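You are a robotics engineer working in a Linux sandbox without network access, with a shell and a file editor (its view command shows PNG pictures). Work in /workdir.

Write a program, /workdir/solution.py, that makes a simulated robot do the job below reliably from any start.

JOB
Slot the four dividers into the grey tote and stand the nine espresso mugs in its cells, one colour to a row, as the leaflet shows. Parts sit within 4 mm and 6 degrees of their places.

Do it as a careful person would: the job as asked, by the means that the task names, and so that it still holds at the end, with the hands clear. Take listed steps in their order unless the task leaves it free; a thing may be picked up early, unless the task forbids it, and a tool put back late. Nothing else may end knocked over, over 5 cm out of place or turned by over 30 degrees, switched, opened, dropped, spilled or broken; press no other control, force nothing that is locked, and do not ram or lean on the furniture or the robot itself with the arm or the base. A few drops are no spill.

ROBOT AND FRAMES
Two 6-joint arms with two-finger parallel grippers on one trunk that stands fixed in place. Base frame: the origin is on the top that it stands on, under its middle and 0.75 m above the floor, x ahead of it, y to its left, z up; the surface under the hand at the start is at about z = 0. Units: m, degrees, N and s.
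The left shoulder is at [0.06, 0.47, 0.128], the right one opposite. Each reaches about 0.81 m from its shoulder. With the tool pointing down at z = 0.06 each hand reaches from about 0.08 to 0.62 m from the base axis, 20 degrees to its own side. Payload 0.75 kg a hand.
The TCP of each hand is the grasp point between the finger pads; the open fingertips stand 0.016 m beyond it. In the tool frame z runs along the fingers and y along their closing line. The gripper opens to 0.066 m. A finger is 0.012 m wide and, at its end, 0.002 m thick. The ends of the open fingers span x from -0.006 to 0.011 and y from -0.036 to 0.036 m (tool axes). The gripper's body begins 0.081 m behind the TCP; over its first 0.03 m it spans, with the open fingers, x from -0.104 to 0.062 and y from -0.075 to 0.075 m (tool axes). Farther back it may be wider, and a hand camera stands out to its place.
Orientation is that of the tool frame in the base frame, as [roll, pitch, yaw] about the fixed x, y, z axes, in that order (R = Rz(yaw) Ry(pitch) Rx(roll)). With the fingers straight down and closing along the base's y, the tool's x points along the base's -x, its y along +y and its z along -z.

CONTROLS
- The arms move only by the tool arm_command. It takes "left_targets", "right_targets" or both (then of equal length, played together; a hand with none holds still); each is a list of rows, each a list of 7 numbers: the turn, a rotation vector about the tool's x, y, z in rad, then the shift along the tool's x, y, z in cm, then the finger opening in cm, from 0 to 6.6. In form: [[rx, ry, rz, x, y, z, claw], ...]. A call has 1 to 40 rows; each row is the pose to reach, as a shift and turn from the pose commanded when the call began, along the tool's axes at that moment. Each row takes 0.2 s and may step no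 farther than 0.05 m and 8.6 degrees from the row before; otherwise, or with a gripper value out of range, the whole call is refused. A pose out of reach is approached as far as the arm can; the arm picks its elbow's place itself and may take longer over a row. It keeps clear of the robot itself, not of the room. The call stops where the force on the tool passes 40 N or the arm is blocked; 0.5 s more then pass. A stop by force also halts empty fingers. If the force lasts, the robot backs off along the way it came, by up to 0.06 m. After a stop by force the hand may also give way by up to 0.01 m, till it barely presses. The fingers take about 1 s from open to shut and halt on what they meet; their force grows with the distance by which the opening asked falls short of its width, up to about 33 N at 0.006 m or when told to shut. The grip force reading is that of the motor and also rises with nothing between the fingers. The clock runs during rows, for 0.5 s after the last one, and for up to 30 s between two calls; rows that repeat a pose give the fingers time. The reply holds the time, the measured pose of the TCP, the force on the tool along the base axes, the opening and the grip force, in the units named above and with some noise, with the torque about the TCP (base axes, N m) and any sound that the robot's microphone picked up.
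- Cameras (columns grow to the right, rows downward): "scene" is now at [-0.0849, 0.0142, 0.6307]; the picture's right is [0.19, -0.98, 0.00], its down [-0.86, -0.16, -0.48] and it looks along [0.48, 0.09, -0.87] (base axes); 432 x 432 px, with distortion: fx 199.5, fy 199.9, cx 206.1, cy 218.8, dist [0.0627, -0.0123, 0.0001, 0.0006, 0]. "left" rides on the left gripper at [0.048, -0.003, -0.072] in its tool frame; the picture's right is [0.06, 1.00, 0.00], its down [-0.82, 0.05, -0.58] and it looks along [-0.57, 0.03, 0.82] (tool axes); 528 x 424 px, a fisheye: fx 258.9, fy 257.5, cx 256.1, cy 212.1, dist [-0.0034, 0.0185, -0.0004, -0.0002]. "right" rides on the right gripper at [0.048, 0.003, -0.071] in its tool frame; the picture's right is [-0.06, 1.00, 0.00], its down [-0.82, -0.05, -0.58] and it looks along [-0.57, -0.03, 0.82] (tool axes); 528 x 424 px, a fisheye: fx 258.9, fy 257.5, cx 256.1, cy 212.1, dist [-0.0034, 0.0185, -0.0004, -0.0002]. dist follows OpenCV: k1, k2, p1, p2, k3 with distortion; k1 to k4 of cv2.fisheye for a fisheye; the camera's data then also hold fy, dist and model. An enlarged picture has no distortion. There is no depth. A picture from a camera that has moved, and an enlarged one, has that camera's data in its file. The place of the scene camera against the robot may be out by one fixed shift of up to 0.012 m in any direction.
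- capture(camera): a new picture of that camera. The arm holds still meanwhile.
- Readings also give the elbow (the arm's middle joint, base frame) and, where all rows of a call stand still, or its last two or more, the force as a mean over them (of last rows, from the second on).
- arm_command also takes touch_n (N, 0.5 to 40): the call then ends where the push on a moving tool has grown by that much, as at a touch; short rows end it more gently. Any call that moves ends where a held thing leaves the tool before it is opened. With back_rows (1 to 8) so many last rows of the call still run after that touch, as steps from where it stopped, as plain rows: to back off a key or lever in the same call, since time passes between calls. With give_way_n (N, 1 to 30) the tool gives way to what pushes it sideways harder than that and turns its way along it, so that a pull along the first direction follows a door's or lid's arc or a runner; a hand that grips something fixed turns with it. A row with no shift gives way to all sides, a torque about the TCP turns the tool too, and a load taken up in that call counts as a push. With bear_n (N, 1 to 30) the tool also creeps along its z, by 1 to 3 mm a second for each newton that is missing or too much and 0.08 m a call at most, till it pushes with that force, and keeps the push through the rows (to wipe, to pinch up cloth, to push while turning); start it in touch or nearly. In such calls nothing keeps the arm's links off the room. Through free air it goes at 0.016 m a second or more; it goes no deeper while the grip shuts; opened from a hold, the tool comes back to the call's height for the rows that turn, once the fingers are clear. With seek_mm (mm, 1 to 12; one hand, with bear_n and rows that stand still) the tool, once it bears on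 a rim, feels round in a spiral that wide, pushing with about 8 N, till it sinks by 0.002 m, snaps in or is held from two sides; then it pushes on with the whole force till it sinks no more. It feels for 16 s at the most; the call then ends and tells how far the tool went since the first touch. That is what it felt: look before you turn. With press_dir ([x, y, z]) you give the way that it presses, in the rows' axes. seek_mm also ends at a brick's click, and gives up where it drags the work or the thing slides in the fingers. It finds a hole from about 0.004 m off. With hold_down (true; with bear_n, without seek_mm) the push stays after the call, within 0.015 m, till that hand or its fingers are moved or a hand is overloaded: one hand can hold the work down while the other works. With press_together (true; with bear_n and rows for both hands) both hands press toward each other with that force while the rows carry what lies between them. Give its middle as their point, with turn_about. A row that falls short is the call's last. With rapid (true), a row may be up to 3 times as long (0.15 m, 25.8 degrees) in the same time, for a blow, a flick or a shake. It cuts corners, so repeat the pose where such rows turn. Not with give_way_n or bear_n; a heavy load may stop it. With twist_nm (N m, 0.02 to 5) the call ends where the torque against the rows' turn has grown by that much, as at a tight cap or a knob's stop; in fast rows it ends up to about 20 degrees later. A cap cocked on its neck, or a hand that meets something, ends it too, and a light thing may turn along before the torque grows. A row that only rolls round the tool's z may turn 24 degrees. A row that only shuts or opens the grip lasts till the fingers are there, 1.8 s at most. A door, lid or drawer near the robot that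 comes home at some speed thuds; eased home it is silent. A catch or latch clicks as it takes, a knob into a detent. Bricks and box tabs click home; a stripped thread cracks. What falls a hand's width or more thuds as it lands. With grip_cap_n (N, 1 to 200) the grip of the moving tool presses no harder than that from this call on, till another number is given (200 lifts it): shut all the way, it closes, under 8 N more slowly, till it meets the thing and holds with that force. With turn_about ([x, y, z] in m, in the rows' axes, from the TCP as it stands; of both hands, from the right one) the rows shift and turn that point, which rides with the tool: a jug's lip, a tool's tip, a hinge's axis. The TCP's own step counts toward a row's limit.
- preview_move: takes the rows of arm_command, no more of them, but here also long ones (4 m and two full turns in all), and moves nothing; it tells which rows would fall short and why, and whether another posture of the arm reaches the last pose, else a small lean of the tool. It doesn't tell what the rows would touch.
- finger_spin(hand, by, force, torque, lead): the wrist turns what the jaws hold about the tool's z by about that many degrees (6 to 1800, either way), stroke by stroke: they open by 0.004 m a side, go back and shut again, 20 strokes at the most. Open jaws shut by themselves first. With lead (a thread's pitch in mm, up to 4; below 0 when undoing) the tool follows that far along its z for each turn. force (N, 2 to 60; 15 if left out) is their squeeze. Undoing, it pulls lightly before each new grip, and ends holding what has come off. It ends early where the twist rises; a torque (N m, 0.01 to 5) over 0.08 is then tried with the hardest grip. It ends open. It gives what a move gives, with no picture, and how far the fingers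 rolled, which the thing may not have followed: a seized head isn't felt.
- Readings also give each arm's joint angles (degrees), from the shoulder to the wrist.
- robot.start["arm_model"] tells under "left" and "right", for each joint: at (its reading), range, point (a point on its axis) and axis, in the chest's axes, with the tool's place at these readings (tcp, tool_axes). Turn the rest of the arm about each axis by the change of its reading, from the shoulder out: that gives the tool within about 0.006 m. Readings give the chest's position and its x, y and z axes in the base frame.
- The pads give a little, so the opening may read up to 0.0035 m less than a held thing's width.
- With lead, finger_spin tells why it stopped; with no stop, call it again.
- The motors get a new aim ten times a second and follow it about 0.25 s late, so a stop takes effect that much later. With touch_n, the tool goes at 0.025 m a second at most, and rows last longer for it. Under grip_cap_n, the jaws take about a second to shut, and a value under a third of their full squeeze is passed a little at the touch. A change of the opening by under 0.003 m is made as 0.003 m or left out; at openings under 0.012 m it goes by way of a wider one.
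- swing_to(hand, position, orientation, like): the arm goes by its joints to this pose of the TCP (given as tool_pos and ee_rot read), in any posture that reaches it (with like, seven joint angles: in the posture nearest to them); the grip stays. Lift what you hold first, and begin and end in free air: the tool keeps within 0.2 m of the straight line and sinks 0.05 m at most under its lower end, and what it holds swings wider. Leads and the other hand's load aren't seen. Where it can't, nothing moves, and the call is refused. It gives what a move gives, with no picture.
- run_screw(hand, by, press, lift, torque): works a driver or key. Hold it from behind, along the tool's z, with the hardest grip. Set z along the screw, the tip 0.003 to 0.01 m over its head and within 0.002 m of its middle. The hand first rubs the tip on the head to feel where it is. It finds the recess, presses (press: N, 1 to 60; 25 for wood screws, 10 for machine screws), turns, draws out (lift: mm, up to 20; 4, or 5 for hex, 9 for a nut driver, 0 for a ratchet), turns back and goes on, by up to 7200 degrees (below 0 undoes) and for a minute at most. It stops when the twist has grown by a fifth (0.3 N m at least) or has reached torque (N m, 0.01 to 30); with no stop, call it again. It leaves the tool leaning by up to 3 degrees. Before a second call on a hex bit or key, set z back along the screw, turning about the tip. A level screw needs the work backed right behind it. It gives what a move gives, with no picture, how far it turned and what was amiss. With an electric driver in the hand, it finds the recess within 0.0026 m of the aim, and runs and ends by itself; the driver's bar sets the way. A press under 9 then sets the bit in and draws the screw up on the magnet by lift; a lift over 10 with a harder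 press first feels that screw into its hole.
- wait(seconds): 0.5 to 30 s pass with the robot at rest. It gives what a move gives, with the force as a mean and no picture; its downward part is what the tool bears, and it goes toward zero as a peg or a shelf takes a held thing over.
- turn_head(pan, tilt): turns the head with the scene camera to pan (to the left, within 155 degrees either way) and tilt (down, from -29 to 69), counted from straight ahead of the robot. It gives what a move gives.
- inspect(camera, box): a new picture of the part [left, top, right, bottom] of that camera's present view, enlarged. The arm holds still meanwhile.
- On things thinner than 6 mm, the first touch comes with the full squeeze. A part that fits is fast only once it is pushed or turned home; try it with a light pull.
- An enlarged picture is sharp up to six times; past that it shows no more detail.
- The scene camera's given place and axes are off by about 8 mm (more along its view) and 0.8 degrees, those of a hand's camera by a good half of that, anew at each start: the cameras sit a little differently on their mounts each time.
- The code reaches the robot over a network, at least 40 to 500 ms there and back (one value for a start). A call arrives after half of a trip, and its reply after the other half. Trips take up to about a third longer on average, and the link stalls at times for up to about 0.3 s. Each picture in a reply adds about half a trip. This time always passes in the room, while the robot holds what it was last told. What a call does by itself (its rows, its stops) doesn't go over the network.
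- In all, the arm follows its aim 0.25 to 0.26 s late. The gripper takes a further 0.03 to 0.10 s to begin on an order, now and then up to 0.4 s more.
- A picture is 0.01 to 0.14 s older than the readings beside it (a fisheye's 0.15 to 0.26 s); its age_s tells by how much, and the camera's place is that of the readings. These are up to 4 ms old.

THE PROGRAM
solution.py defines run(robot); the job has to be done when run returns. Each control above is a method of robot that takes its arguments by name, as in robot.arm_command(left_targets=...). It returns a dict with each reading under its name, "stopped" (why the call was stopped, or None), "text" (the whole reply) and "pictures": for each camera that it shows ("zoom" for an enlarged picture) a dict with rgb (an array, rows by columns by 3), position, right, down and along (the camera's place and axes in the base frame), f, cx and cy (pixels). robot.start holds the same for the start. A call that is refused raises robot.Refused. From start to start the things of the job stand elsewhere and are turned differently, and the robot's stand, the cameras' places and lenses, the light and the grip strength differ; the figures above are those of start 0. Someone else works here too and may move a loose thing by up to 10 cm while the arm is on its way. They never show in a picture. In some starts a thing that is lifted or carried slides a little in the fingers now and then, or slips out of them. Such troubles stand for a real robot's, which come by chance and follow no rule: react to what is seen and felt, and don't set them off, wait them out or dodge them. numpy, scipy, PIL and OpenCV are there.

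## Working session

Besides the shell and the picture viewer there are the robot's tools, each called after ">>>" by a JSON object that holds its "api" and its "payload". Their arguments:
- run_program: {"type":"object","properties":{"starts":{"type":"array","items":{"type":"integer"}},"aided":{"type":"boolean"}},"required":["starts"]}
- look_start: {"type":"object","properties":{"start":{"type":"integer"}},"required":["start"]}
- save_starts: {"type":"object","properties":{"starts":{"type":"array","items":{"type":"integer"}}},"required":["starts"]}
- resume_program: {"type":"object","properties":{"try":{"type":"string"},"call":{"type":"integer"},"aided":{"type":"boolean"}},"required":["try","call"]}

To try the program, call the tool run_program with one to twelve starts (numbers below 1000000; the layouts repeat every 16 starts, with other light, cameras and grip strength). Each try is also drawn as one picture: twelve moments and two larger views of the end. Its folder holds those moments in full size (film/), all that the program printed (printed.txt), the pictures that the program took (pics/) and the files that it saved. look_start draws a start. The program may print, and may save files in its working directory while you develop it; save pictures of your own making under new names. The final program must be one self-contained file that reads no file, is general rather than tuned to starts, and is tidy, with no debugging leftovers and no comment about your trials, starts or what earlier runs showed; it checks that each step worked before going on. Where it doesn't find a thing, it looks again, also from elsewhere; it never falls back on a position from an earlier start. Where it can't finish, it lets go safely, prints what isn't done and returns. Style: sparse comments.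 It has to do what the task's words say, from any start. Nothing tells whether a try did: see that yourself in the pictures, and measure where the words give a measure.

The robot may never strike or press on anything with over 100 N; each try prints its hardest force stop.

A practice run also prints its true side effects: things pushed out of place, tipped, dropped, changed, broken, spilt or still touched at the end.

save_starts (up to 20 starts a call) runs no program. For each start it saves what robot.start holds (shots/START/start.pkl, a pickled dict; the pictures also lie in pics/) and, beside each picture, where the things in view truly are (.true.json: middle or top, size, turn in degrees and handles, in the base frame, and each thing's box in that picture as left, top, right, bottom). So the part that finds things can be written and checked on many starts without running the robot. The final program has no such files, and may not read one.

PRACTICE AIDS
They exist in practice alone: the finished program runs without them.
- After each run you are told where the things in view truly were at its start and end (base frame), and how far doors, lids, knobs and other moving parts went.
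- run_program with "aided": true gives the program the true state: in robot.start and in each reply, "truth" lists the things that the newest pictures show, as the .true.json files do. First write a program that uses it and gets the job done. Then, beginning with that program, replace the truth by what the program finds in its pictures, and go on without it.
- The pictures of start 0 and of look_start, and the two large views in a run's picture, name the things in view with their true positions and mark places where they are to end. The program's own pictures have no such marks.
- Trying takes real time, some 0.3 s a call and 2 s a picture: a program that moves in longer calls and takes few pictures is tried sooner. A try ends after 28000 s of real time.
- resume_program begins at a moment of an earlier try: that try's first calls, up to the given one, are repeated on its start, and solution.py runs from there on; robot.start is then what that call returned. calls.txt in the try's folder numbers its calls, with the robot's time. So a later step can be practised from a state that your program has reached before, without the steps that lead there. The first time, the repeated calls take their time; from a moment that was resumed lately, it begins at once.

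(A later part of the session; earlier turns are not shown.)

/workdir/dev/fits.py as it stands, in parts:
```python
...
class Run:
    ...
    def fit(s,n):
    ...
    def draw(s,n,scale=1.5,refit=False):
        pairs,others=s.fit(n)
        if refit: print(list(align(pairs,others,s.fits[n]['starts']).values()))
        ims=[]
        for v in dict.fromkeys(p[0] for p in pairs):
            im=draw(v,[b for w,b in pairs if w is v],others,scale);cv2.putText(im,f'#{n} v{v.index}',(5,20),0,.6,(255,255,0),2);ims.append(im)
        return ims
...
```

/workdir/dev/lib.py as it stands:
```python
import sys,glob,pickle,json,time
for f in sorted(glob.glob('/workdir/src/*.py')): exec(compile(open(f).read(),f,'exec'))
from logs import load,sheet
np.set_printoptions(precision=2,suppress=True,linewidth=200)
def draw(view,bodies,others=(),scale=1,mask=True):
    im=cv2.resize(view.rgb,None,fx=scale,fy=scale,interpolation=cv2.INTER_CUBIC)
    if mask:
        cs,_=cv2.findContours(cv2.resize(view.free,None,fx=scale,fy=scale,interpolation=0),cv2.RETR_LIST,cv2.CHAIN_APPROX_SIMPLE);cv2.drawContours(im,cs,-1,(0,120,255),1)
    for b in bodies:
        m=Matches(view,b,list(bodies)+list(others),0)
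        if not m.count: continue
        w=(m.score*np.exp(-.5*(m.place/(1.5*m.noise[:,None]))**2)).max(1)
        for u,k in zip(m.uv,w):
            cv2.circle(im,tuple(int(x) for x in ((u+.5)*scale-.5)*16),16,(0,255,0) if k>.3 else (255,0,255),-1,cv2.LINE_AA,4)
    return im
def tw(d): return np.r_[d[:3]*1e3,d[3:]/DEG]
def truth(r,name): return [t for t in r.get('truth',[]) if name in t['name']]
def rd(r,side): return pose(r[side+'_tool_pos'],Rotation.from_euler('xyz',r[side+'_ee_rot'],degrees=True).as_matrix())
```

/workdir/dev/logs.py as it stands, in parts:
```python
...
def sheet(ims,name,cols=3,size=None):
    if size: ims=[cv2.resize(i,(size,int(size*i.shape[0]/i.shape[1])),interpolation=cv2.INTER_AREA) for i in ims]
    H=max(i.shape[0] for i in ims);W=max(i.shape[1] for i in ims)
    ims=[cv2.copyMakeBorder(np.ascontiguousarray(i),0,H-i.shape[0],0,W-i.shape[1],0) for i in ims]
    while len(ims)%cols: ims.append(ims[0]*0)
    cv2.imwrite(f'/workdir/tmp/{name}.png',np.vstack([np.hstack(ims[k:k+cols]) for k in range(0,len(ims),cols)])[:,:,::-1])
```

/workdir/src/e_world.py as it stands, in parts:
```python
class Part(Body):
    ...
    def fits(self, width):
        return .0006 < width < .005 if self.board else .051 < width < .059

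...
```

>>> {"api": "run_program", "payload": {"starts": [2,3,4,6,7,8,9,10,11,13,14,15], "aided": true}}

```text
start 2: the program ran to its end; ended at 1845 s after 1569 calls; force stops 0; side effects: none; picture: runs/015_start2/film.png
truly, at the start (base frame, m): grey tote middle [0.384, -0.084, 0.028], turned -94.0 degrees; long divider middle [0.37, -0.291, 0.028], turned 0.0 degrees; short divider middle [0.37, -0.255, 0.028], turned 0.0 degrees; long divider middle [0.37, -0.363, 0.028], turned 0.0 degrees; short divider middle [0.37, -0.327, 0.028], turned 0.0 degrees; blue espresso mug middle [0.162, -0.033, 0.03], turned 163.0 degrees; blue espresso mug middle [0.138, 0.074, 0.03], turned -130.0 degrees; blue espresso mug middle [0.576, 0.337, 0.03], turned -69.0 degrees; yellow espresso mug middle [0.402, 0.399, 0.03], turned -106.0 degrees; yellow espresso mug middle [0.535, 0.203, 0.03], turned -11.0 degrees; yellow espresso mug middle [0.357, 0.123, 0.03], turned -64.0 degrees; red espresso mug middle [0.458, 0.106, 0.03], turned -178.0 degrees; red espresso mug middle [0.389, 0.238, 0.03], turned -121.0 degrees; red espresso mug middle [0.255, 0.26, 0.03], turned 83.0 degrees; tote leaflet middle [0.634, -0.07, 0.133], turned -90.0 degrees
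truly, at the end (base frame, m): grey tote middle [0.384, -0.083, 0.028], turned -94.0 degrees; long divider middle [0.42, -0.086, 0.029], turned -94.0 degrees; short divider middle [0.386, -0.043, 0.029], turned -4.0 degrees; long divider middle [0.346, -0.081, 0.029], turned -94.0 degrees; short divider middle [0.381, -0.124, 0.029], turned -4.0 degrees; blue espresso mug middle [0.454, -0.172, 0.036], turned -55.0 degrees; blue espresso mug middle [0.458, -0.091, 0.036], turned -54.0 degrees; blue espresso mug middle [0.464, -0.011, 0.036], turned -51.0 degrees; yellow espresso mug middle [0.39, -0.007, 0.036], turned -54.0 degrees; yellow espresso mug middle [0.384, -0.087, 0.036], turned -55.0 degrees; yellow espresso mug middle [0.379, -0.166, 0.036], turned -55.0 degrees; red espresso mug middle [0.31, -0.081, 0.036], turned -54.0 degrees; red espresso mug middle [0.455, 0.201, 0.023], turned -101.0 degrees; red espresso mug middle [0.305, -0.161, 0.036], turned -54.0 degrees; address label middle [0.278, 0.625, 0.075], turned -90.0 degrees; label feeder middle [0.321, 0.625, 0.038], turned -90.0 degrees
truly, parts that move: red ink valve turns from 0 (shut) to 90 (open) degrees: 0 at the start, 0 to 0 on the way, 0 at the end
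[537] follow: left arm: stopped in row 10 (left hand): the held thing left the tool;
[741] next_carry: no red part is to be seen
[790] next_carry: no red part is to be seen
[839] next_carry: no red part is to be seen
[888] next_carry: no red part is to be seen
[937] next_carry: no red part is to be seen
[998] next_carry: no red part is to be seen
[1047] next_carry: no red part is to be seen
[1096] next_carry: no red part is to be seen
[1145] next_carry: no red part is to be seen
[1194] next_carry: no red part is to be seen
[1243] next_carry: no red part is to be seen
[1304] next_carry: no red part is to be seen
[1353] next_carry: no red part is to be seen
[1402] next_carry: no red part is to be seen
[1451] next_carry: no red part is to be seen
[1500] next_carry: no red part is to be seen
[1549] next_carry: no red part is to be seen
not done: red | calls 1569 pics 875 t 1845 real 2308

start 3: the program ran to its end; ended at 2062 s after 1198 calls; force stops 0; side effects: none; picture: runs/015_start3/film.png
truly, at the start (base frame, m): grey tote middle [0.373, -0.033, 0.028], turned -95.0 degrees; long divider middle [0.37, -0.241, 0.028], turned 0.0 degrees; short divider middle [0.37, -0.205, 0.028], turned 0.0 degrees; long divider middle [0.37, -0.313, 0.028], turned 0.0 degrees; short divider middle [0.37, -0.277, 0.028], turned 0.0 degrees; blue espresso mug middle [0.402, 0.302, 0.03], turned -36.0 degrees; blue espresso mug middle [0.246, 0.16, 0.03], turned -42.0 degrees; blue espresso mug middle [0.376, 0.483, 0.03], turned 179.0 degrees; yellow espresso mug middle [0.468, 0.411, 0.03], turned -172.0 degrees; yellow espresso mug middle [0.582, 0.272, 0.03], turned 81.0 degrees; yellow espresso mug middle [0.373, 0.159, 0.03], turned -31.0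 degrees; red espresso mug middle [0.466, 0.187, 0.03], turned -39.0 degrees; red espresso mug middle [0.287, 0.396, 0.03], turned 24.0 degrees; red espresso mug middle [0.249, 0.29, 0.03], turned -64.0 degrees; tote leaflet middle [0.634, -0.02, 0.133], turned -90.0 degrees; red ink valve middle [0.477, -0.445, 0.046], turned to 0.0 degrees (shut 0.0, open 90.0)
truly, at the end (base frame, m): grey tote middle [0.373, -0.034, 0.028], turned -95.0 degrees; long divider middle [0.41, -0.037, 0.029], turned -95.0 degrees; short divider middle [0.376, 0.005, 0.029], turned -5.0 degrees; long divider middle [0.336, -0.031, 0.029], turned -95.0 degrees; short divider middle [0.369, -0.074, 0.029], turned -5.0 degrees; blue espresso mug middle [0.454, 0.036, 0.036], turned -55.0 degrees; blue espresso mug middle [0.442, -0.122, 0.036], turned -55.0 degrees; blue espresso mug middle [0.447, -0.042, 0.036], turned -55.0 degrees; yellow espresso mug middle [0.368, -0.116, 0.036], turned -55.0 degrees; yellow espresso mug middle [0.38, 0.044, 0.036], turned -56.0 degrees; yellow espresso mug middle [0.373, -0.037, 0.036], turned -56.0 degrees; red espresso mug middle [0.293, -0.11, 0.036], turned -56.0 degrees; red espresso mug middle [0.3, -0.029, 0.036], turned -56.0 degrees; red espresso mug middle [0.306, 0.05, 0.036], turned -55.0 degrees; address label middle [0.278, 0.675, 0.075], turned -90.0 degrees; grey hose plug middle [0.286, -0.503, 0.006], turned 179.0 degrees
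truly, parts that move: red ink valve turns from 0 (shut) to 90 (open) degrees: 0 at the start, 0 to 0 on the way, 0 at the end
[325] fetch: the blue part is not where it was
done | calls 1198 pics 586 t 2062 real 2420

start 4: the program ran to its end; ended at 1647 s after 1045 calls; force stops 0; side effects: none; picture: runs/015_start4/film.png
truly, at the start (base frame, m): grey tote middle [0.352, -0.074, 0.028], turned -88.0 degrees; long divider middle [0.32, -0.291, 0.028], turned 0.0 degrees; short divider middle [0.32, -0.255, 0.028], turned 0.0 degrees; long divider middle [0.32, -0.363, 0.028], turned 0.0 degrees; short divider middle [0.32, -0.327, 0.028], turned 0.0 degrees; blue espresso mug middle [0.353, 0.313, 0.03], turned 31.0 degrees; blue espresso mug middle [0.137, -0.087, 0.03], turned -96.0 degrees; blue espresso mug middle [0.537, 0.324, 0.03], turned 42.0 degrees; yellow espresso mug middle [0.055, 0.119, 0.03], turned -122.0 degrees; yellow espresso mug middle [0.454, 0.207, 0.03], turned -44.0 degrees; yellow espresso mug middle [0.318, 0.117, 0.03], turned -30.0 degrees; red espresso mug middle [0.421, 0.114, 0.03], turned -38.0 degrees; red espresso mug middle [0.114, 0.254, 0.03], turned -109.0 degrees; red espresso mug middle [0.235, 0.29, 0.03], turned 166.0 degrees; tote leaflet middle [0.584, -0.07, 0.133], turned -90.0 degrees; red ink valve middle [0.427, -0.495, 0.046], turned to 0.0 degrees (shut 0.0, open 90.0)
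truly, at the end (base frame, m): grey tote middle [0.354, -0.073, 0.028], turned -89.0 degrees; long divider middle [0.39, -0.072, 0.029], turned -89.0 degrees; short divider middle [0.352, -0.033, 0.029], turned 1.0 degrees; long divider middle [0.316, -0.074, 0.029], turned -89.0 degrees; short divider middle [0.355, -0.113, 0.029], turned 1.0 degrees; blue espresso mug middle [0.426, 0.006, 0.036], turned -50.0 degrees; blue espresso mug middle [0.432, -0.153, 0.036], turned -49.0 degrees; blue espresso mug middle [0.429, -0.073, 0.036], turned -49.0 degrees; yellow espresso mug middle [0.356, -0.155, 0.036], turned -50.0 degrees; yellow espresso mug middle [0.353, 0.005, 0.036], turned -49.0 degrees; yellow espresso mug middle [0.355, -0.075, 0.036], turned -49.0 degrees; red espresso mug middle [0.28, -0.076, 0.036], turned -49.0 degrees; red espresso mug middle [0.282, -0.156, 0.036], turned -49.0 degrees; red espresso mug middle [0.278, 0.002, 0.036], turned -49.0 degrees; address label middle [0.228, 0.625, 0.075], turned -90.0 degrees; label feeder middle [0.271, 0.625, 0.038], turned -90.0 degrees
truly, parts that move: red ink valve turns from 0 (shut) to 90 (open) degrees: 0 at the start, 0 to 0 on the way, 0 at the end
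[681] follow: left arm: stopped in row 8 (left hand): the held thing left the tool; 
done | calls 1045 pics 532 t 1646 real 2080

start 6: the program ran to its end; ended at 1341 s after 1009 calls; force stops 0; side effects: none; picture: runs/015_start6/film.png
truly, at the start (base frame, m): grey tote middle [0.326, 0.028, 0.028], turned -88.0 degrees; long divider middle [0.32, -0.191, 0.028], turned 0.0 degrees; short divider middle [0.32, -0.155, 0.028], turned 0.0 degrees; long divider middle [0.32, -0.263, 0.028], turned 0.0 degrees; short divider middle [0.32, -0.227, 0.028], turned 0.0 degrees; blue espresso mug middle [0.322, 0.303, 0.03], turned -52.0 degrees; blue espresso mug middle [0.1, 0.277, 0.03], turned 112.0 degrees; blue espresso mug middle [0.514, 0.316, 0.03], turned 78.0 degrees; yellow espresso mug middle [0.187, 0.388, 0.03], turned -150.0 degrees; yellow espresso mug middle [0.215, 0.499, 0.03], turned 40.0 degrees; yellow espresso mug middle [0.324, 0.215, 0.03], turned -37.0 degrees; red espresso mug middle [0.415, 0.214, 0.03], turned -42.0 degrees; red espresso mug middle [0.423, 0.339, 0.03], turned 3.0 degrees; red espresso mug middle [0.075, 0.101, 0.03], turned 144.0 degrees; red ink valve middle [0.427, -0.395, 0.046], turned to 0.0 degrees (shut 0.0, open 90.0); pink hose plug middle [0.356, -0.453, 0.006], turned 179.0 degrees
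truly, at the end (base frame, m): grey tote middle [0.326, 0.028, 0.028], turned -88.0 degrees; long divider middle [0.363, 0.029, 0.029], turned -88.0 degrees; short divider middle [0.325, 0.067, 0.029], turned 2.0 degrees; long divider middle [0.29, 0.026, 0.029], turned -88.0 degrees; short divider middle [0.328, -0.013, 0.029], turned 2.0 degrees; blue espresso mug middle [0.405, -0.051, 0.036], turned -49.0 degrees; blue espresso mug middle [0.402, 0.028, 0.036], turned -49.0 degrees; blue espresso mug middle [0.399, 0.109, 0.036], turned -48.0 degrees; yellow espresso mug middle [0.328, 0.025, 0.036], turned -48.0 degrees; yellow espresso mug middle [0.325, 0.105, 0.036], turned -48.0 degrees; yellow espresso mug middle [0.332, -0.054, 0.036], turned -49.0 degrees; red espresso mug middle [0.257, -0.059, 0.036], turned -48.0 degrees; red espresso mug middle [0.251, 0.102, 0.036], turned -48.0 degrees; red espresso mug middle [0.255, 0.022, 0.036], turned -48.0 degrees; address label middle [0.228, 0.725, 0.075], turned -90.0 degrees; blue hose plug middle [0.276, -0.453, 0.006], turned 179.0 degrees
truly, parts that move: red ink valve turns from 0 (shut) to 90 (open) degrees: 0 at the start, 0 to 0 on the way, 0 at the end
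[205] put_in: right arm: out of reach
[330] put_in: right arm: out of reach
done | calls 1009 pics 457 t 1341 real 1884

start 7: the program ran to its end; ended at 1110 s after 838 calls; force stops 0; side effects: none; picture: runs/015_start7/film.png
truly, at the start (base frame, m): grey tote middle [0.383, -0.038, 0.028], turned -99.0 degrees; long divider middle [0.37, -0.241, 0.028], turned 0.0 degrees; short divider middle [0.37, -0.205, 0.028], turned 0.0 degrees; long divider middle [0.37, -0.313, 0.028], turned 0.0 degrees; short divider middle [0.37, -0.277, 0.028], turned 0.0 degrees; blue espresso mug middle [0.363, 0.174, 0.03], turned -58.0 degrees; blue espresso mug middle [0.195, 0.352, 0.03], turned 177.0 degrees; blue espresso mug middle [0.631, 0.321, 0.03], turned 113.0 degrees; yellow espresso mug middle [0.273, 0.439, 0.03], turned 84.0 degrees; yellow espresso mug middle [0.417, 0.294, 0.03], turned 88.0 degrees; yellow espresso mug middle [0.13, 0.075, 0.03], turned 85.0 degrees; red espresso mug middle [0.468, 0.178, 0.03], turned -8.0 degrees; red espresso mug middle [0.403, 0.469, 0.03], turned 44.0 degrees; red espresso mug middle [0.245, 0.24, 0.03], turned 179.0 degrees; tote leaflet middle [0.628, -0.012, 0.133], turned -90.0 degrees; address label middle [0.278, 0.675, 0.075], turned -90.0 degrees
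truly, at the end (base frame, m): grey tote middle [0.383, -0.041, 0.028], turned -98.0 degrees; long divider middle [0.42, -0.046, 0.029], turned -98.0 degrees; short divider middle [0.389, -0.002, 0.029], turned -8.0 degrees; long divider middle [0.347, -0.036, 0.029], turned -98.0 degrees; short divider middle [0.379, -0.081, 0.029], turned -8.0 degrees; blue espresso mug middle [0.447, -0.134, 0.036], turned -59.0 degrees; blue espresso mug middle [0.46, -0.057, 0.036], turned -59.0 degrees; blue espresso mug middle [0.469, 0.023, 0.036], turned -58.0 degrees; yellow espresso mug middle [0.396, 0.033, 0.036], turned -58.0 degrees; yellow espresso mug middle [0.386, -0.045, 0.036], turned -58.0 degrees; yellow espresso mug middle [0.374, -0.122, 0.036], turned -59.0 degrees; red espresso mug middle [0.301, -0.114, 0.036], turned -58.0 degrees; red espresso mug middle [0.323, 0.044, 0.036], turned -59.0 degrees; red espresso mug middle [0.312, -0.036, 0.036], turned -59.0 degrees; address label middle [0.278, 0.675, 0.075], turned -90.0 degrees; label feeder middle [0.321, 0.675, 0.038], turned -90.0 degrees
truly, parts that move: red ink valve turns from 0 (shut) to 90 (open) degrees: 0 at the start, 0 to 0 on the way, 0 at the end
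done | calls 838 pics 381 t 1110 real 1597

start 8: the program ran to its end; ended at 1339 s after 1133 calls; force stops 0; side effects: none; picture: runs/015_start8/film.png
truly, at the start (base frame, m): grey tote middle [0.391, -0.041, 0.028], turned -95.0 degrees; long divider middle [0.37, -0.241, 0.028], turned 0.0 degrees; short divider middle [0.37, -0.205, 0.028], turned 0.0 degrees; long divider middle [0.37, -0.313, 0.028], turned 0.0 degrees; short divider middle [0.37, -0.277, 0.028], turned 0.0 degrees; blue espresso mug middle [0.372, 0.253, 0.03], turned -52.0 degrees; blue espresso mug middle [0.149, -0.045, 0.03], turned -140.0 degrees; blue espresso mug middle [0.612, 0.289, 0.03], turned -51.0 degrees; yellow espresso mug middle [0.208, 0.357, 0.03], turned 25.0 degrees; yellow espresso mug middle [0.5, 0.279, 0.03], turned -46.0 degrees; yellow espresso mug middle [0.107, 0.078, 0.03], turned 72.0 degrees; red espresso mug middle [0.433, 0.152, 0.03], turned -36.0 degrees; red espresso mug middle [0.367, 0.433, 0.03], turned 35.0 degrees; red espresso mug middle [0.206, 0.215, 0.03], turned -22.0 degrees; tote leaflet middle [0.628, -0.005, 0.133], turned -90.0 degrees; red ink valve middle [0.477, -0.445, 0.046], turned to 0.0 degrees (shut 0.0, open 90.0)
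truly, at the end (base frame, m): grey tote middle [0.391, -0.041, 0.028], turned -95.0 degrees; long divider middle [0.427, -0.044, 0.029], turned -95.0 degrees; short divider middle [0.394, -0.001, 0.029], turned -5.0 degrees; long divider middle [0.354, -0.038, 0.029], turned -95.0 degrees; short divider middle [0.387, -0.081, 0.029], turned -5.0 degrees; blue espresso mug middle [0.474, 0.031, 0.036], turned -56.0 degrees; blue espresso mug middle [0.459, -0.129, 0.036], turned -56.0 degrees; blue espresso mug middle [0.466, -0.049, 0.036], turned -56.0 degrees; yellow espresso mug middle [0.398, 0.036, 0.036], turned -56.0 degrees; yellow espresso mug middle [0.392, -0.043, 0.036], turned -55.0 degrees; yellow espresso mug middle [0.385, -0.122, 0.036], turned -56.0 degrees; red espresso mug middle [0.433, 0.152, 0.03], turned -36.0 degrees; red espresso mug middle [0.367, 0.433, 0.03], turned 35.0 degrees; red espresso mug middle [0.206, 0.215, 0.03], turned -22.0 degrees; address label middle [0.278, 0.675, 0.075], turned -90.0 degrees; label feeder middle [0.321, 0.675, 0.038], turned -90.0 degrees
truly, parts that move: red ink valve turns from 0 (shut) to 90 (open) degrees: 0 at the start, 0 to 0 on the way, 0 at the end
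[343] fetch: the blue part is not where it was
not done: red, red, red | calls 1133 pics 735 t 1339 real 2128

start 9: the program ran to its end; ended at 1472 s after 964 calls; force stops 0; side effects: none; picture: runs/015_start9/film.png
truly, at the start (base frame, m): grey tote middle [0.339, -0.075, 0.028], turned -93.0 degrees; long divider middle [0.32, -0.291, 0.028], turned 0.0 degrees; short divider middle [0.32, -0.255, 0.028], turned 0.0 degrees; long divider middle [0.32, -0.363, 0.028], turned 0.0 degrees; short divider middle [0.32, -0.327, 0.028], turned 0.0 degrees; blue espresso mug middle [0.276, 0.264, 0.03], turned 24.0 degrees; blue espresso mug middle [0.11, -0.059, 0.03], turned -106.0 degrees; blue espresso mug middle [0.548, 0.309, 0.03], turned -42.0 degrees; yellow espresso mug middle [0.076, 0.312, 0.03], turned -104.0 degrees; yellow espresso mug middle [0.418, 0.248, 0.03], turned -87.0 degrees; yellow espresso mug middle [0.279, 0.141, 0.03], turned -34.0 degrees; red espresso mug middle [0.41, 0.141, 0.03], turned -11.0 degrees; red espresso mug middle [0.371, 0.41, 0.03], turned -133.0 degrees; red espresso mug middle [0.104, 0.124, 0.03], turned -168.0 degrees; tote leaflet middle [0.577, -0.125, 0.133], turned -91.0 degrees; red ink valve middle [0.427, -0.495, 0.046], turned to 0.0 degrees (shut 0.0, open 90.0)
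truly, at the end (base frame, m): grey tote middle [0.34, -0.075, 0.028], turned -93.0 degrees; long divider middle [0.377, -0.076, 0.029], turned -92.0 degrees; short divider middle [0.342, -0.035, 0.029], turned -3.0 degrees; long divider middle [0.303, -0.073, 0.029], turned -93.0 degrees; short divider middle [0.339, -0.114, 0.029], turned -3.0 degrees; blue espresso mug middle [0.415, -0.081, 0.036], turned -53.0 degrees; blue espresso mug middle [0.412, -0.16, 0.036], turned -54.0 degrees; blue espresso mug middle [0.42, 0.0, 0.036], turned -53.0 degrees; yellow espresso mug middle [0.345, 0.002, 0.036], turned -53.0 degrees; yellow espresso mug middle [0.339, -0.155, 0.036], turned -53.0 degrees; yellow espresso mug middle [0.342, -0.078, 0.036], turned -52.0 degrees; red espresso mug middle [0.269, -0.075, 0.036], turned -53.0 degrees; red espresso mug middle [0.273, 0.006, 0.036], turned -53.0 degrees; red espresso mug middle [0.266, -0.154, 0.036], turned -53.0 degrees; address label middle [0.228, 0.625, 0.075], turned -90.0 degrees; label feeder middle [0.271, 0.625, 0.038], turned -90.0 degrees
truly, parts that move: red ink valve turns from 0 (shut) to 90 (open) degrees: 0 at the start, 0 to 0 on the way, 0 at the end
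[700] fetch: the red part is not where it was
done | calls 964 pics 506 t 1472 real 1945

start 10: the program ran to its end; ended at 1476 s after 979 calls; force stops 0; side effects: none; picture: runs/015_start10/film.png
truly, at the start (base frame, m): grey tote middle [0.342, -0.096, 0.028], turned -82.0 degrees; long divider middle [0.32, -0.291, 0.028], turned 0.0 degrees; short divider middle [0.32, -0.255, 0.028], turned 0.0 degrees; long divider middle [0.32, -0.363, 0.028], turned 0.0 degrees; short divider middle [0.32, -0.327, 0.028], turned 0.0 degrees; blue espresso mug middle [0.35, 0.23, 0.03], turned -42.0 degrees; blue espresso mug middle [0.253, 0.11, 0.03], turned -38.0 degrees; blue espresso mug middle [0.486, 0.346, 0.03], turned 149.0 degrees; yellow espresso mug middle [0.211, 0.332, 0.03], turned 24.0 degrees; yellow espresso mug middle [0.547, 0.231, 0.03], turned 151.0 degrees; yellow espresso mug middle [0.106, -0.012, 0.03], turned -69.0 degrees; red espresso mug middle [0.409, 0.114, 0.03], turned -52.0 degrees; red espresso mug middle [0.327, 0.397, 0.03], turned -38.0 degrees; red espresso mug middle [0.13, 0.149, 0.03], turned -44.0 degrees; tote leaflet middle [0.584, -0.07, 0.133], turned -90.0 degrees; red ink valve middle [0.427, -0.495, 0.046], turned to 0.0 degrees (shut 0.0, open 90.0)
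truly, at the end (base frame, m): grey tote middle [0.342, -0.096, 0.028], turned -82.0 degrees; long divider middle [0.379, -0.091, 0.029], turned -82.0 degrees; short divider middle [0.337, -0.056, 0.029], turned 7.0 degrees; long divider middle [0.306, -0.101, 0.029], turned -82.0 degrees; short divider middle [0.348, -0.135, 0.029], turned 8.0 degrees; blue espresso mug middle [0.418, -0.088, 0.036], turned -42.0 degrees; blue espresso mug middle [0.431, -0.166, 0.036], turned -27.0 degrees; blue espresso mug middle [0.407, -0.009, 0.036], turned -43.0 degrees; yellow espresso mug middle [0.334, -0.021, 0.036], turned -44.0 degrees; yellow espresso mug middle [0.345, -0.098, 0.036], turned -43.0 degrees; yellow espresso mug middle [0.354, -0.177, 0.036], turned -44.0 degrees; red espresso mug middle [0.27, -0.107, 0.036], turned -44.0 degrees; red espresso mug middle [0.261, -0.03, 0.036], turned -44.0 degrees; red espresso mug middle [0.281, -0.186, 0.036], turned -43.0 degrees; address label middle [0.228, 0.625, 0.075], turned -90.0 degrees; label feeder middle [0.271, 0.625, 0.038], turned -90.0 degrees
truly, parts that move: red ink valve turns from 0 (shut) to 90 (open) degrees: 0 at the start, 0 to 0 on the way, 0 at the end
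[343] approach: left arm: out of reach
done | calls 979 pics 440 t 1476 real 1988

start 11: the program ran to its end; ended at 1265 s after 950 calls; force stops 0; side effects: none; picture: runs/015_start11/film.png
truly, at the start (base frame, m): grey tote middle [0.345, -0.043, 0.028], turned -92.0 degrees; long divider middle [0.37, -0.241, 0.028], turned 0.0 degrees; short divider middle [0.37, -0.205, 0.028], turned 0.0 degrees; long divider middle [0.37, -0.313, 0.028], turned 0.0 degrees; short divider middle [0.37, -0.277, 0.028], turned 0.0 degrees; blue espresso mug middle [0.111, 0.318, 0.03], turned -79.0 degrees; blue espresso mug middle [0.328, 0.14, 0.03], turned 163.0 degrees; blue espresso mug middle [0.53, 0.412, 0.03], turned 144.0 degrees; yellow espresso mug middle [0.259, 0.39, 0.03], turned 86.0 degrees; yellow espresso mug middle [0.499, 0.299, 0.03], turned 128.0 degrees; yellow espresso mug middle [0.069, 0.133, 0.03], turned 142.0 degrees; red espresso mug middle [0.455, 0.178, 0.03], turned -50.0 degrees; red espresso mug middle [0.387, 0.37, 0.03], turned -66.0 degrees; red espresso mug middle [0.202, 0.153, 0.03], turned -12.0 degrees; tote leaflet middle [0.632, -0.003, 0.133], turned -91.0 degrees
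truly, at the end (base frame, m): grey tote middle [0.347, -0.041, 0.028], turned -92.0 degrees; long divider middle [0.384, -0.042, 0.029], turned -92.0 degrees; short divider middle [0.348, -0.001, 0.029], turned -2.0 degrees; long divider middle [0.31, -0.04, 0.029], turned -92.0 degrees; short divider middle [0.346, -0.081, 0.029], turned -2.0 degrees; blue espresso mug middle [0.426, 0.034, 0.036], turned -53.0 degrees; blue espresso mug middle [0.421, -0.125, 0.036], turned -53.0 degrees; blue espresso mug middle [0.422, -0.046, 0.036], turned -53.0 degrees; yellow espresso mug middle [0.349, -0.043, 0.036], turned -53.0 degrees; yellow espresso mug middle [0.352, 0.036, 0.036], turned -53.0 degrees; yellow espresso mug middle [0.346, -0.122, 0.036], turned -54.0 degrees; red espresso mug middle [0.278, 0.038, 0.036], turned -52.0 degrees; red espresso mug middle [0.271, -0.121, 0.036], turned -52.0 degrees; red espresso mug middle [0.275, -0.041, 0.036], turned -52.0 degrees; address label middle [0.278, 0.675, 0.075], turned -90.0 degrees; label feeder middle [0.321, 0.675, 0.038], turned -90.0 degrees
truly, parts that move: red ink valve turns from 0 (shut) to 90 (open) degrees: 0 at the start, 0 to 0 on the way, 0 at the end
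done | calls 950 pics 431 t 1265 real 1777

start 13: the program ran to its end; ended at 1484 s after 1197 calls; force stops 0; side effects: none; picture: runs/015_start13/film.png
truly, at the start (base frame, m): grey tote middle [0.368, -0.043, 0.028], turned -87.0 degrees; long divider middle [0.37, -0.241, 0.028], turned 0.0 degrees; short divider middle [0.37, -0.205, 0.028], turned 0.0 degrees; long divider middle [0.37, -0.313, 0.028], turned 0.0 degrees; short divider middle [0.37, -0.277, 0.028], turned 0.0 degrees; blue espresso mug middle [0.372, 0.253, 0.03], turned -52.0 degrees; blue espresso mug middle [0.178, 0.067, 0.03], turned -52.0 degrees; blue espresso mug middle [0.636, 0.314, 0.03], turned 141.0 degrees; yellow espresso mug middle [0.08, 0.265, 0.03], turned -158.0 degrees; yellow espresso mug middle [0.478, 0.289, 0.03], turned 19.0 degrees; yellow espresso mug middle [0.074, 0.167, 0.03], turned -97.0 degrees; red espresso mug middle [0.441, 0.15, 0.03], turned -43.0 degrees; red espresso mug middle [0.279, 0.363, 0.03], turned -41.0 degrees; red espresso mug middle [0.267, 0.206, 0.03], turned -57.0 degrees; tote leaflet middle [0.63, -0.015, 0.133], turned -89.0 degrees; red ink valve middle [0.477, -0.445, 0.046], turned to 0.0 degrees (shut 0.0, open 90.0)
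truly, at the end (base frame, m): grey tote middle [0.37, -0.042, 0.028], turned -86.0 degrees; long divider middle [0.407, -0.039, 0.029], turned -86.0 degrees; short divider middle [0.367, -0.001, 0.029], turned 4.0 degrees; long divider middle [0.333, -0.044, 0.029], turned -86.0 degrees; short divider middle [0.373, -0.082, 0.029], turned 4.0 degrees; blue espresso mug middle [0.452, -0.118, 0.036], turned -47.0 degrees; blue espresso mug middle [0.447, -0.04, 0.036], turned -47.0 degrees; blue espresso mug middle [0.441, 0.041, 0.036], turned -47.0 degrees; yellow espresso mug middle [0.367, 0.037, 0.036], turned -47.0 degrees; yellow espresso mug middle [0.373, -0.044, 0.036], turned -47.0 degrees; yellow espresso mug middle [0.376, -0.124, 0.036], turned -47.0 degrees; red espresso mug middle [0.441, 0.15, 0.03], turned -43.0 degrees; red espresso mug middle [0.279, 0.363, 0.03], turned -41.0 degrees; red espresso mug middle [0.267, 0.206, 0.03], turned -57.0 degrees; address label middle [0.278, 0.675, 0.075], turned -90.0 degrees; label feeder middle [0.321, 0.675, 0.038], turned -90.0 degrees
truly, parts that move: red ink valve turns from 0 (shut) to 90 (open) degrees: 0 at the start, 0 to 0 on the way, 0 at the end
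[240] fetch: the blue part is not where it was
not done: red, red, red | calls 1197 pics 769 t 1484 real 2220

start 14: the program ran to its end; ended at 2129 s after 1965 calls; force stops 0; side effects: none; picture: runs/015_start14/film.png
truly, at the start (base frame, m): grey tote middle [0.382, -0.027, 0.028], turned -92.0 degrees; long divider middle [0.37, -0.241, 0.028], turned 0.0 degrees; short divider middle [0.37, -0.205, 0.028], turned 0.0 degrees; long divider middle [0.37, -0.313, 0.028], turned 0.0 degrees; short divider middle [0.37, -0.277, 0.028], turned 0.0 degrees; blue espresso mug middle [0.109, 0.316, 0.03], turned -52.0 degrees; blue espresso mug middle [0.179, 0.059, 0.03], turned -174.0 degrees; blue espresso mug middle [0.458, 0.287, 0.03], turned -75.0 degrees; yellow espresso mug middle [0.287, 0.413, 0.03], turned 18.0 degrees; yellow espresso mug middle [0.637, 0.269, 0.03], turned 69.0 degrees; yellow espresso mug middle [0.371, 0.168, 0.03], turned -37.0 degrees; red espresso mug middle [0.466, 0.18, 0.03], turned -41.0 degrees; red espresso mug middle [0.346, 0.306, 0.03], turned -10.0 degrees; red espresso mug middle [0.26, 0.201, 0.03], turned 8.0 degrees; tote leaflet middle [0.634, -0.02, 0.133], turned -90.0 degrees
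truly, at the end (base frame, m): grey tote middle [0.383, -0.025, 0.028], turned -92.0 degrees; long divider middle [0.421, -0.026, 0.029], turned -92.0 degrees; short divider middle [0.385, 0.014, 0.029], turned -2.0 degrees; long divider middle [0.347, -0.024, 0.029], turned -92.0 degrees; short divider middle [0.383, -0.065, 0.029], turned -2.0 degrees; blue espresso mug middle [0.463, 0.049, 0.036], turned -53.0 degrees; blue espresso mug middle [0.458, -0.109, 0.036], turned -53.0 degrees; blue espresso mug middle [0.46, -0.031, 0.036], turned -52.0 degrees; yellow espresso mug middle [0.386, -0.027, 0.036], turned -53.0 degrees; yellow espresso mug middle [0.389, 0.051, 0.036], turned -53.0 degrees; yellow espresso mug middle [0.384, -0.109, 0.036], turned -52.0 degrees; red espresso mug middle [0.434, 0.131, 0.025], turned -24.0 degrees; red espresso mug middle [0.312, -0.027, 0.036], turned -52.0 degrees; red espresso mug middle [0.309, -0.105, 0.036], turned -51.0 degrees; address label middle [0.278, 0.675, 0.075], turned -90.0 degrees; grey hose plug middle [0.286, -0.503, 0.006], turned 179.0 degrees
truly, parts that move: red ink valve turns from 0 (shut) to 90 (open) degrees: 0 at the start, 0 to 0 on the way, 0 at the end
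[696] follow: left arm: stopped in row 11 (left hand): the held thing left the tool;
[890] next_carry: no red part is to be seen
[939] next_carry: no red part is to be seen
[988] next_carry: no red part is to be seen
[1037] next_carry: no red part is to be seen
[1086] next_carry: no red part is to be seen
[1394] next_carry: no red part is to be seen
[1443] next_carry: no red part is to be seen
[1492] next_carry: no red part is to be seen
[1541] next_carry: no red part is to be seen
[1590] next_carry: no red part is to be seen
[1639] next_carry: no red part is to be seen
[1700] next_carry: no red part is to be seen
[1749] next_carry: no red part is to be seen
[1798] next_carry: no red part is to be seen
[1847] next_carry: no red part is to be seen
[1896] next_carry: no red part is to be seen
[1945] next_carry: no red part is to be seen
not done: red | calls 1965 pics 1186 t 2128 real 2712

start 15: the program ran to its end; ended at 1026 s after 786 calls; force stops 0; side effects: none; picture: runs/015_start15/film.png
truly, at the start (base frame, m): grey tote middle [0.328, -0.101, 0.028], turned -95.0 degrees; long divider middle [0.32, -0.291, 0.028], turned 0.0 degrees; short divider middle [0.32, -0.255, 0.028], turned 0.0 degrees; long divider middle [0.32, -0.363, 0.028], turned 0.0 degrees; short divider middle [0.32, -0.327, 0.028], turned 0.0 degrees; blue espresso mug middle [0.322, 0.203, 0.03], turned -52.0 degrees; blue espresso mug middle [0.112, 0.093, 0.03], turned -148.0 degrees; blue espresso mug middle [0.525, 0.265, 0.03], turned -9.0 degrees; yellow espresso mug middle [0.008, 0.312, 0.03], turned 127.0 degrees; yellow espresso mug middle [0.417, 0.214, 0.03], turned -49.0 degrees; yellow espresso mug middle [0.281, 0.112, 0.03], turned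 -33.0 degrees; red espresso mug middle [0.413, 0.096, 0.03], turned -29.0 degrees; red espresso mug middle [0.363, 0.321, 0.03], turned 168.0 degrees; red espresso mug middle [0.199, 0.205, 0.03], turned -77.0 degrees; tote leaflet middle [0.579, -0.077, 0.133], turned -90.0 degrees; red ink valve middle [0.427, -0.495, 0.046], turned to 0.0 degrees (shut 0.0, open 90.0)
truly, at the end (base frame, m): grey tote middle [0.327, -0.101, 0.028], turned -96.0 degrees; long divider middle [0.364, -0.105, 0.029], turned -96.0 degrees; short divider middle [0.33, -0.061, 0.029], turned -6.0 degrees; long divider middle [0.29, -0.097, 0.029], turned -95.0 degrees; short divider middle [0.323, -0.141, 0.029], turned -6.0 degrees; blue espresso mug middle [0.409, -0.031, 0.036], turned -57.0 degrees; blue espresso mug middle [0.394, -0.19, 0.036], turned -56.0 degrees; blue espresso mug middle [0.402, -0.111, 0.036], turned -57.0 degrees; yellow espresso mug middle [0.328, -0.102, 0.036], turned -56.0 degrees; yellow espresso mug middle [0.334, -0.024, 0.036], turned -56.0 degrees; yellow espresso mug middle [0.32, -0.183, 0.036], turned -56.0 degrees; red espresso mug middle [0.246, -0.175, 0.036], turned -55.0 degrees; red espresso mug middle [0.254, -0.096, 0.036], turned -56.0 degrees; red espresso mug middle [0.261, -0.016, 0.036], turned -56.0 degrees; address label middle [0.228, 0.625, 0.075], turned -90.0 degrees; label feeder middle [0.271, 0.625, 0.038], turned -90.0 degrees
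truly, parts that move: red ink valve turns from 0 (shut) to 90 (open) degrees: 0 at the start, 0 to 0 on the way, 0 at the end
done | calls 786 pics 343 t 1026 real 1390
```

```bash
cd /workdir/dev && python3 judge.py 015_start{2,3,4,6,7,8,9,10,11,13,14,15}; cd ..; for s in 8 13; do grep -v "^    #" runs/015_start$s/out.txt | awk '/PLAN red/{f=1} f' | head -8; done; grep -v "^    #" runs/015_start10/out.txt | grep -E "PLAN blue|VERIFY blue|TROUBLE|astray" | head -40
```

```text
    blue 0.464 -0.011 1.5 mm 3.5 deg
    red 0.455 0.201 244.1 mm 46.5 deg
015_start2 13 parts in 13 places, worst 244.1 mm 46.5 deg
015_start3 13 parts in 13 places, worst 2.4 mm 0.5 deg
    blue 0.426 0.006 3.0 mm 0.5 deg
    red 0.278 0.002 3.1 mm 0.5 deg
015_start4 13 parts in 13 places, worst 3.1 mm 0.5 deg
015_start6 13 parts in 13 places, worst 1.8 mm 0.5 deg
    blue 0.46 -0.057 3.2 mm 0.5 deg
015_start7 13 parts in 13 places, worst 3.2 mm 0.5 deg
    red 0.433 0.152 153.1 mm 19.5 deg
    red 0.367 0.433 392.9 mm 90.5 deg
    red 0.206 0.215 210.6 mm 33.5 deg
015_start8 13 parts in 11 places, worst 392.9 mm 90.5 deg
    yellow 0.339 -0.155 3.0 mm 0.5 deg
015_start9 13 parts in 13 places, worst 3.0 mm 1.5 deg
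    blue 0.431 -0.166 2.3 mm 15.5 deg
015_start10 13 parts in 13 places, worst 2.5 mm 15.5 deg
015_start11 13 parts in 13 places, worst 1.8 mm 1.5 deg
    red 0.441 0.15 190.4 mm 3.5 deg
    red 0.279 0.363 333.2 mm 5.5 deg
    red 0.267 0.206 177.9 mm 10.5 deg
015_start13 13 parts in 11 places, worst 333.2 mm 10.5 deg
    red 0.434 0.131 142.2 mm 28.5 deg
015_start14 13 parts in 13 places, worst 142.2 mm 28.5 deg
    yellow 0.334 -0.024 3.4 mm 0.5 deg
    red 0.261 -0.016 2.9 mm 0.5 deg
015_start15 13 parts in 13 places, worst 3.4 mm 1.5 deg
[559 t=749] PLAN red 0 [451.4 152.8] -36 left turn 16 lean 31 shift -6 final 4.5s
[559 t=749] fetch left red 
[568 t=758] PLAN red 0 [450.  151.8] -24 left turn 16 lean 31 shift -6 final 4.8s
[568 t=758] fetch left red 
[577 t=767] PLAN red 0 [450.4 151.5] -24 left turn 16 lean 31 shift -6 final 4.2s
[577 t=767] fetch left red 
[586 t=775] PLAN red 0 [450.3 151.5] -24 left turn 16 lean 31 shift -6 final 4.6s
[586 t=775] fetch left red 
[618 t=865] PLAN red 0 [445.  143.3] -36 left turn 16 lean 31 shift -6 final 4.3s
[618 t=865] fetch left red 
[627 t=875] PLAN red 0 [447.5 143.8] -48 left turn 16 lean 31 shift -6 final 4.5s
[627 t=875] fetch left red 
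[636 t=884] PLAN red 0 [447.7 143.8] -48 left turn 16 lean 31 shift -6 final 5.0s
[636 t=884] fetch left red 
[645 t=894] PLAN red 0 [447.7 143.8] -48 left turn 16 lean 31 shift -6 final 4.1s
[645 t=894] fetch left red 
[255 t=349] PLAN blue 0 [262.7 116.6] -40 right turn -20 lean -31 shift 1 final 9.4s
  astray 0.38 [ 0.5 -1.  20.2 -0.4  0.2 -0.4]
  astray 0.52 [-1.1 -0.   1.2  0.3  0.8  1. ]
  astray 0.52 [-1.1 -0.   1.2  0.3  0.8  1. ]
  astray 0.21 [-0.1  0.5  0.9  0.2  0.4 -0.3]
  VERIFY blue True [-0.5  0.   0.   0.   0.  -1.2]
[300 t=418] PLAN blue 1 [365.9 242.2] -40 left turn 8 lean 31 shift -6 final 6.6s
  astray 0.34 [ 1.2 -0.5 22.2  0.  -0.1  0.1]
  astray 0.45 [ 1.3 -0.3  2.8  0.2 -0.5  0. ]
  astray 0.45 [ 1.3 -0.3  2.8  0.2 -0.5  0. ]
  astray 0.97 [ 2.5 -2.3  2.8 -0.  -0.5 -0.5]
  astray 0.97 [ 2.5 -2.3  2.8 -0.  -0.5 -0.5]
  astray 0.76 [ 1.9  0.2  2.8  0.3 -1.   0.2]
  astray 0.76 [ 1.9  0.2  2.8  0.3 -1.   0.2]
  astray 1.09 [ 3.5 -0.4  2.9  0.2 -0.8 -0.4]
  astray 1.09 [ 3.5 -0.4  2.9  0.2 -0.8 -0.4]
TROUBLE [343] left arm: out of reach
[372 t=531] PLAN blue 1 [359.4 236.2] -43 left turn 8 lean 31 shift -6 final 7.2s
[383 t=556] PLAN blue 1 [362.9 236. ] -40 left turn 8 lean 31 shift -6 final 7.3s
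  astray 0.34 [ 1.5 -0.1 21.2 -0.   0.2  0.3]
  astray 0.46 [ 1.3 -0.4  2.8  0.1 -0.5 -0.1]
  astray 0.46 [ 1.3 -0.4  2.8  0.1 -0.5 -0.1]
  astray 0.92 [ 3.   0.9  2.7  0.3 -0.5 -0.4]
  astray 0.92 [ 3.   0.9  2.7  0.3 -0.5 -0.4]
  astray 0.65 [ 1.  -1.3  2.8  0.1 -1.2 -0.3]
  astray 0.65 [ 1.  -1.3  2.8  0.1 -1.2 -0.3]
  astray 0.51 [ 1.5 -1.   3.1 -0.2 -0.1 -0.4]
  VERIFY blue False [ 1.6 -2.   0.   0.   0.   1. ]
[434 t=627] PLAN blue 1 [426.1 -84.8] -43 right turn 8 lean 12 shift -4 final 1.6s
  astray 0.42 [ 0.8 -0.1 20.5 -0.1 -0.8 -0. ]
  astray 0.37 [ 1.2 -0.1  3.4  0.2 -0.3 -0.8]
  astray 0.37 [ 1.2 -0.1  3.4  0.2 -0.3 -0.8]
  astray 0.36 [ 0.8  1.1  3.5  0.1 -0.  -0.2]
  VERIFY blue True [-0.4 -1.   0.   0.   0.   1.3]
[479 t=692] PLAN blue 2 [509.2 339.8] 148 left turn 0 lean 12 shift -4 final 1.3s
  astray 1.02 [ 2.3 -2.9 17.9 -0.1 -0.4 -0.3]
  astray 0.06 [-0.1 -0.1 17.3  0.1  0.1 -0. ]
  astray 0.66 [ 1.5 -1.9  2.8 -0.3 -0.  -0.1]
  astray 0.66 [ 1.5 -1.9  2.8 -0.3 -0.  -0.1]
  astray 0.85 [ 2.6 -1.3  2.6 -0.1 -0.5  0.1]
```

```bash
cd /workdir; awk '/^\[568 /{f=1} /^\[586 /{f=0} f' runs/015_start8/out.txt | cut -c1-150; awk '/^\[255 /{f=1} /^\[300 /{f=0} f' runs/015_start10/out.txt | cut -c1-170; grep -E "VERIFY" runs/015_start10/out.txt | tail -9
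```

```text
[568 t=758] PLAN red 0 [450.  151.8] -24 left turn 16 lean 31 shift -6 final 4.8s
[568 t=758] fetch left red 
[577 t=767] PLAN red 0 [450.4 151.5] -24 left turn 16 lean 31 shift -6 final 4.2s
[577 t=767] fetch left red 
[255 t=349] PLAN blue 0 [262.7 116.6] -40 right turn -20 lean -31 shift 1 final 9.4s
[257 t=368] fetch right blue 
    #121 examine v111:b86/80 | v111(2.3 0.2) blue(1.3 0.0)
  approach [-0.4 -1.2 -0.6 -0.3 -0.1 -0.3]
    #122 examine v112:b80/96 | v112(0.4 0.1) blue(0.3 1.8)
[267 t=387] put_in right 
  approach [ 0.6  0.8 -0.2  0.1  0.1 -0.3]
    #123 tote_at_rest v114:T81/136 | Tote(0.6 0.1)
    #124 see_held_mug v113:b58/89 | blue(0.5 1.1)
    #125 measure_load v113:T70/60,s8/2,s69/89,l53/61,l78/20 | v113(2.0 0.3)
  miss 68 [ 0.5  0.5 11.   1.3  0.7 11.   1.   1.5 11.6]
  approach [-0.1  0.4 -0.3 -0.1  0.  -0.2]
    #126 tote_at_rest v116:T81/135 | Tote(0.6 0.2)
    #127 see_held_mug v115:b56/89 | blue(0.8 2.4)
    #128 measure_load v115:T66/59,s0/0,s73/94,l53/58,l78/21 | v115(0.5 0.1)
  miss 68 [ 0.   0.2  0.  -0.7  0.1  0.  -0.5  2.3 -0.5]
    #129 tote_at_rest v118:T82/130 | Tote(0.6 0.1)
    #130 see_held_mug v117:b60/88 | blue(0.4 0.4)
    #131 measure_load v117:T72/74,s71/48,s23/31,l55/76,l69/61 | v117(1.3 0.3)
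  astray 0.38 [ 0.5 -1.  20.2 -0.4  0.2 -0.4]
    #132 tote_at_rest v120:T80/131 | Tote(0.6 0.1)
    #133 see_held_mug v119:b60/91 | blue(1.4 1.4)
    #134 measure_load v119:T58/68,s63/69,s26/12,l56/66,l66/83 | v119(0.4 0.1)
  miss 0 [-1.1 -0.   1.2 -2.   0.3  1.2 -1.7  1.   0.5]
  astray 0.52 [-1.1 -0.   1.2  0.3  0.8  1. ]
  astray 0.52 [-1.1 -0.   1.2  0.3  0.8  1. ]
    #135 tote_at_rest v122:T80/131 | Tote(0.6 0.1)
    #136 see_held_mug v121:b61/91 | blue(0.5 0.2)
    #137 measure_load v121:T62/70,s64/68,s31/11,l57/65,l67/83 | v121(0.6 0.0)
  miss 0 [-0.1  0.5  0.9 -0.5  0.7  0.9 -0.4  0.4  0.6]
  astray 0.21 [-0.1  0.5  0.9  0.2  0.4 -0.3]
    #138 tote_at_rest v124:T78/141 | Tote(0.6 0.2)
    #139 verify v123:b71/91,T73/91,s61/110,s62/119,l54/104,l65/116 | v123(0.9 0.2) blue(0.5 1.2)
  VERIFY blue True [-0.5  0.   0.   0.   0.  -1.2]
    #140 tote_at_rest v125:T78/141 | Tote(0.7 0.2)
  VERIFY blue True [ 0.4  0.6  0.   0.   0.  -1.2]
  VERIFY blue True [ 0.   0.1  0.   0.   0.  -2. ]
  VERIFY blue True [-0.3 -0.3  0.   0.   0.   0.3]
  VERIFY yellow True [-0.4 -0.8  0.   0.   0.  -0.2]
  VERIFY yellow True [ 0.5 -0.1  0.   0.   0.  -1.5]
  VERIFY yellow True [ 1.5 -1.   0.   0.   0.  -0.2]
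  VERIFY red True [-1.2 -0.3  0.   0.   0.  -0.3]
  VERIFY red True [-0.7 -0.9  0.   0.   0.  -2. ]
  VERIFY red True [ 1.1 -0.5  0.   0.   0.  -1.2]
```

```bash
cd /workdir/dev && python3 - <<'E'
from fits import *
r=Run('015_start10')
ims=r.draw(121,1.25)+r.draw(122,1.25)+r.draw(127,1.25)+r.draw(139,1.25)
n=[n for n,f in r.fits.items() if f['who']=='verify'][-9]
ims+=r.draw(n,1.25)
sheet(ims,'a',3)
r=Run('015_start8')
ns=[n for n,f in r.fits.items() if f['who']=='find_mugs' and [o for o in f['objs'] if o['free'] is not None and r.pics[o['index']].get('model')=='fisheye']]
n=ns[-1];pairs,o=r.fit(n);print(n)
sheet([cv2.resize(pairs[0][0].rgb,None,fx=2,fy=2)],'b',1)
E
```

```text
1384
```

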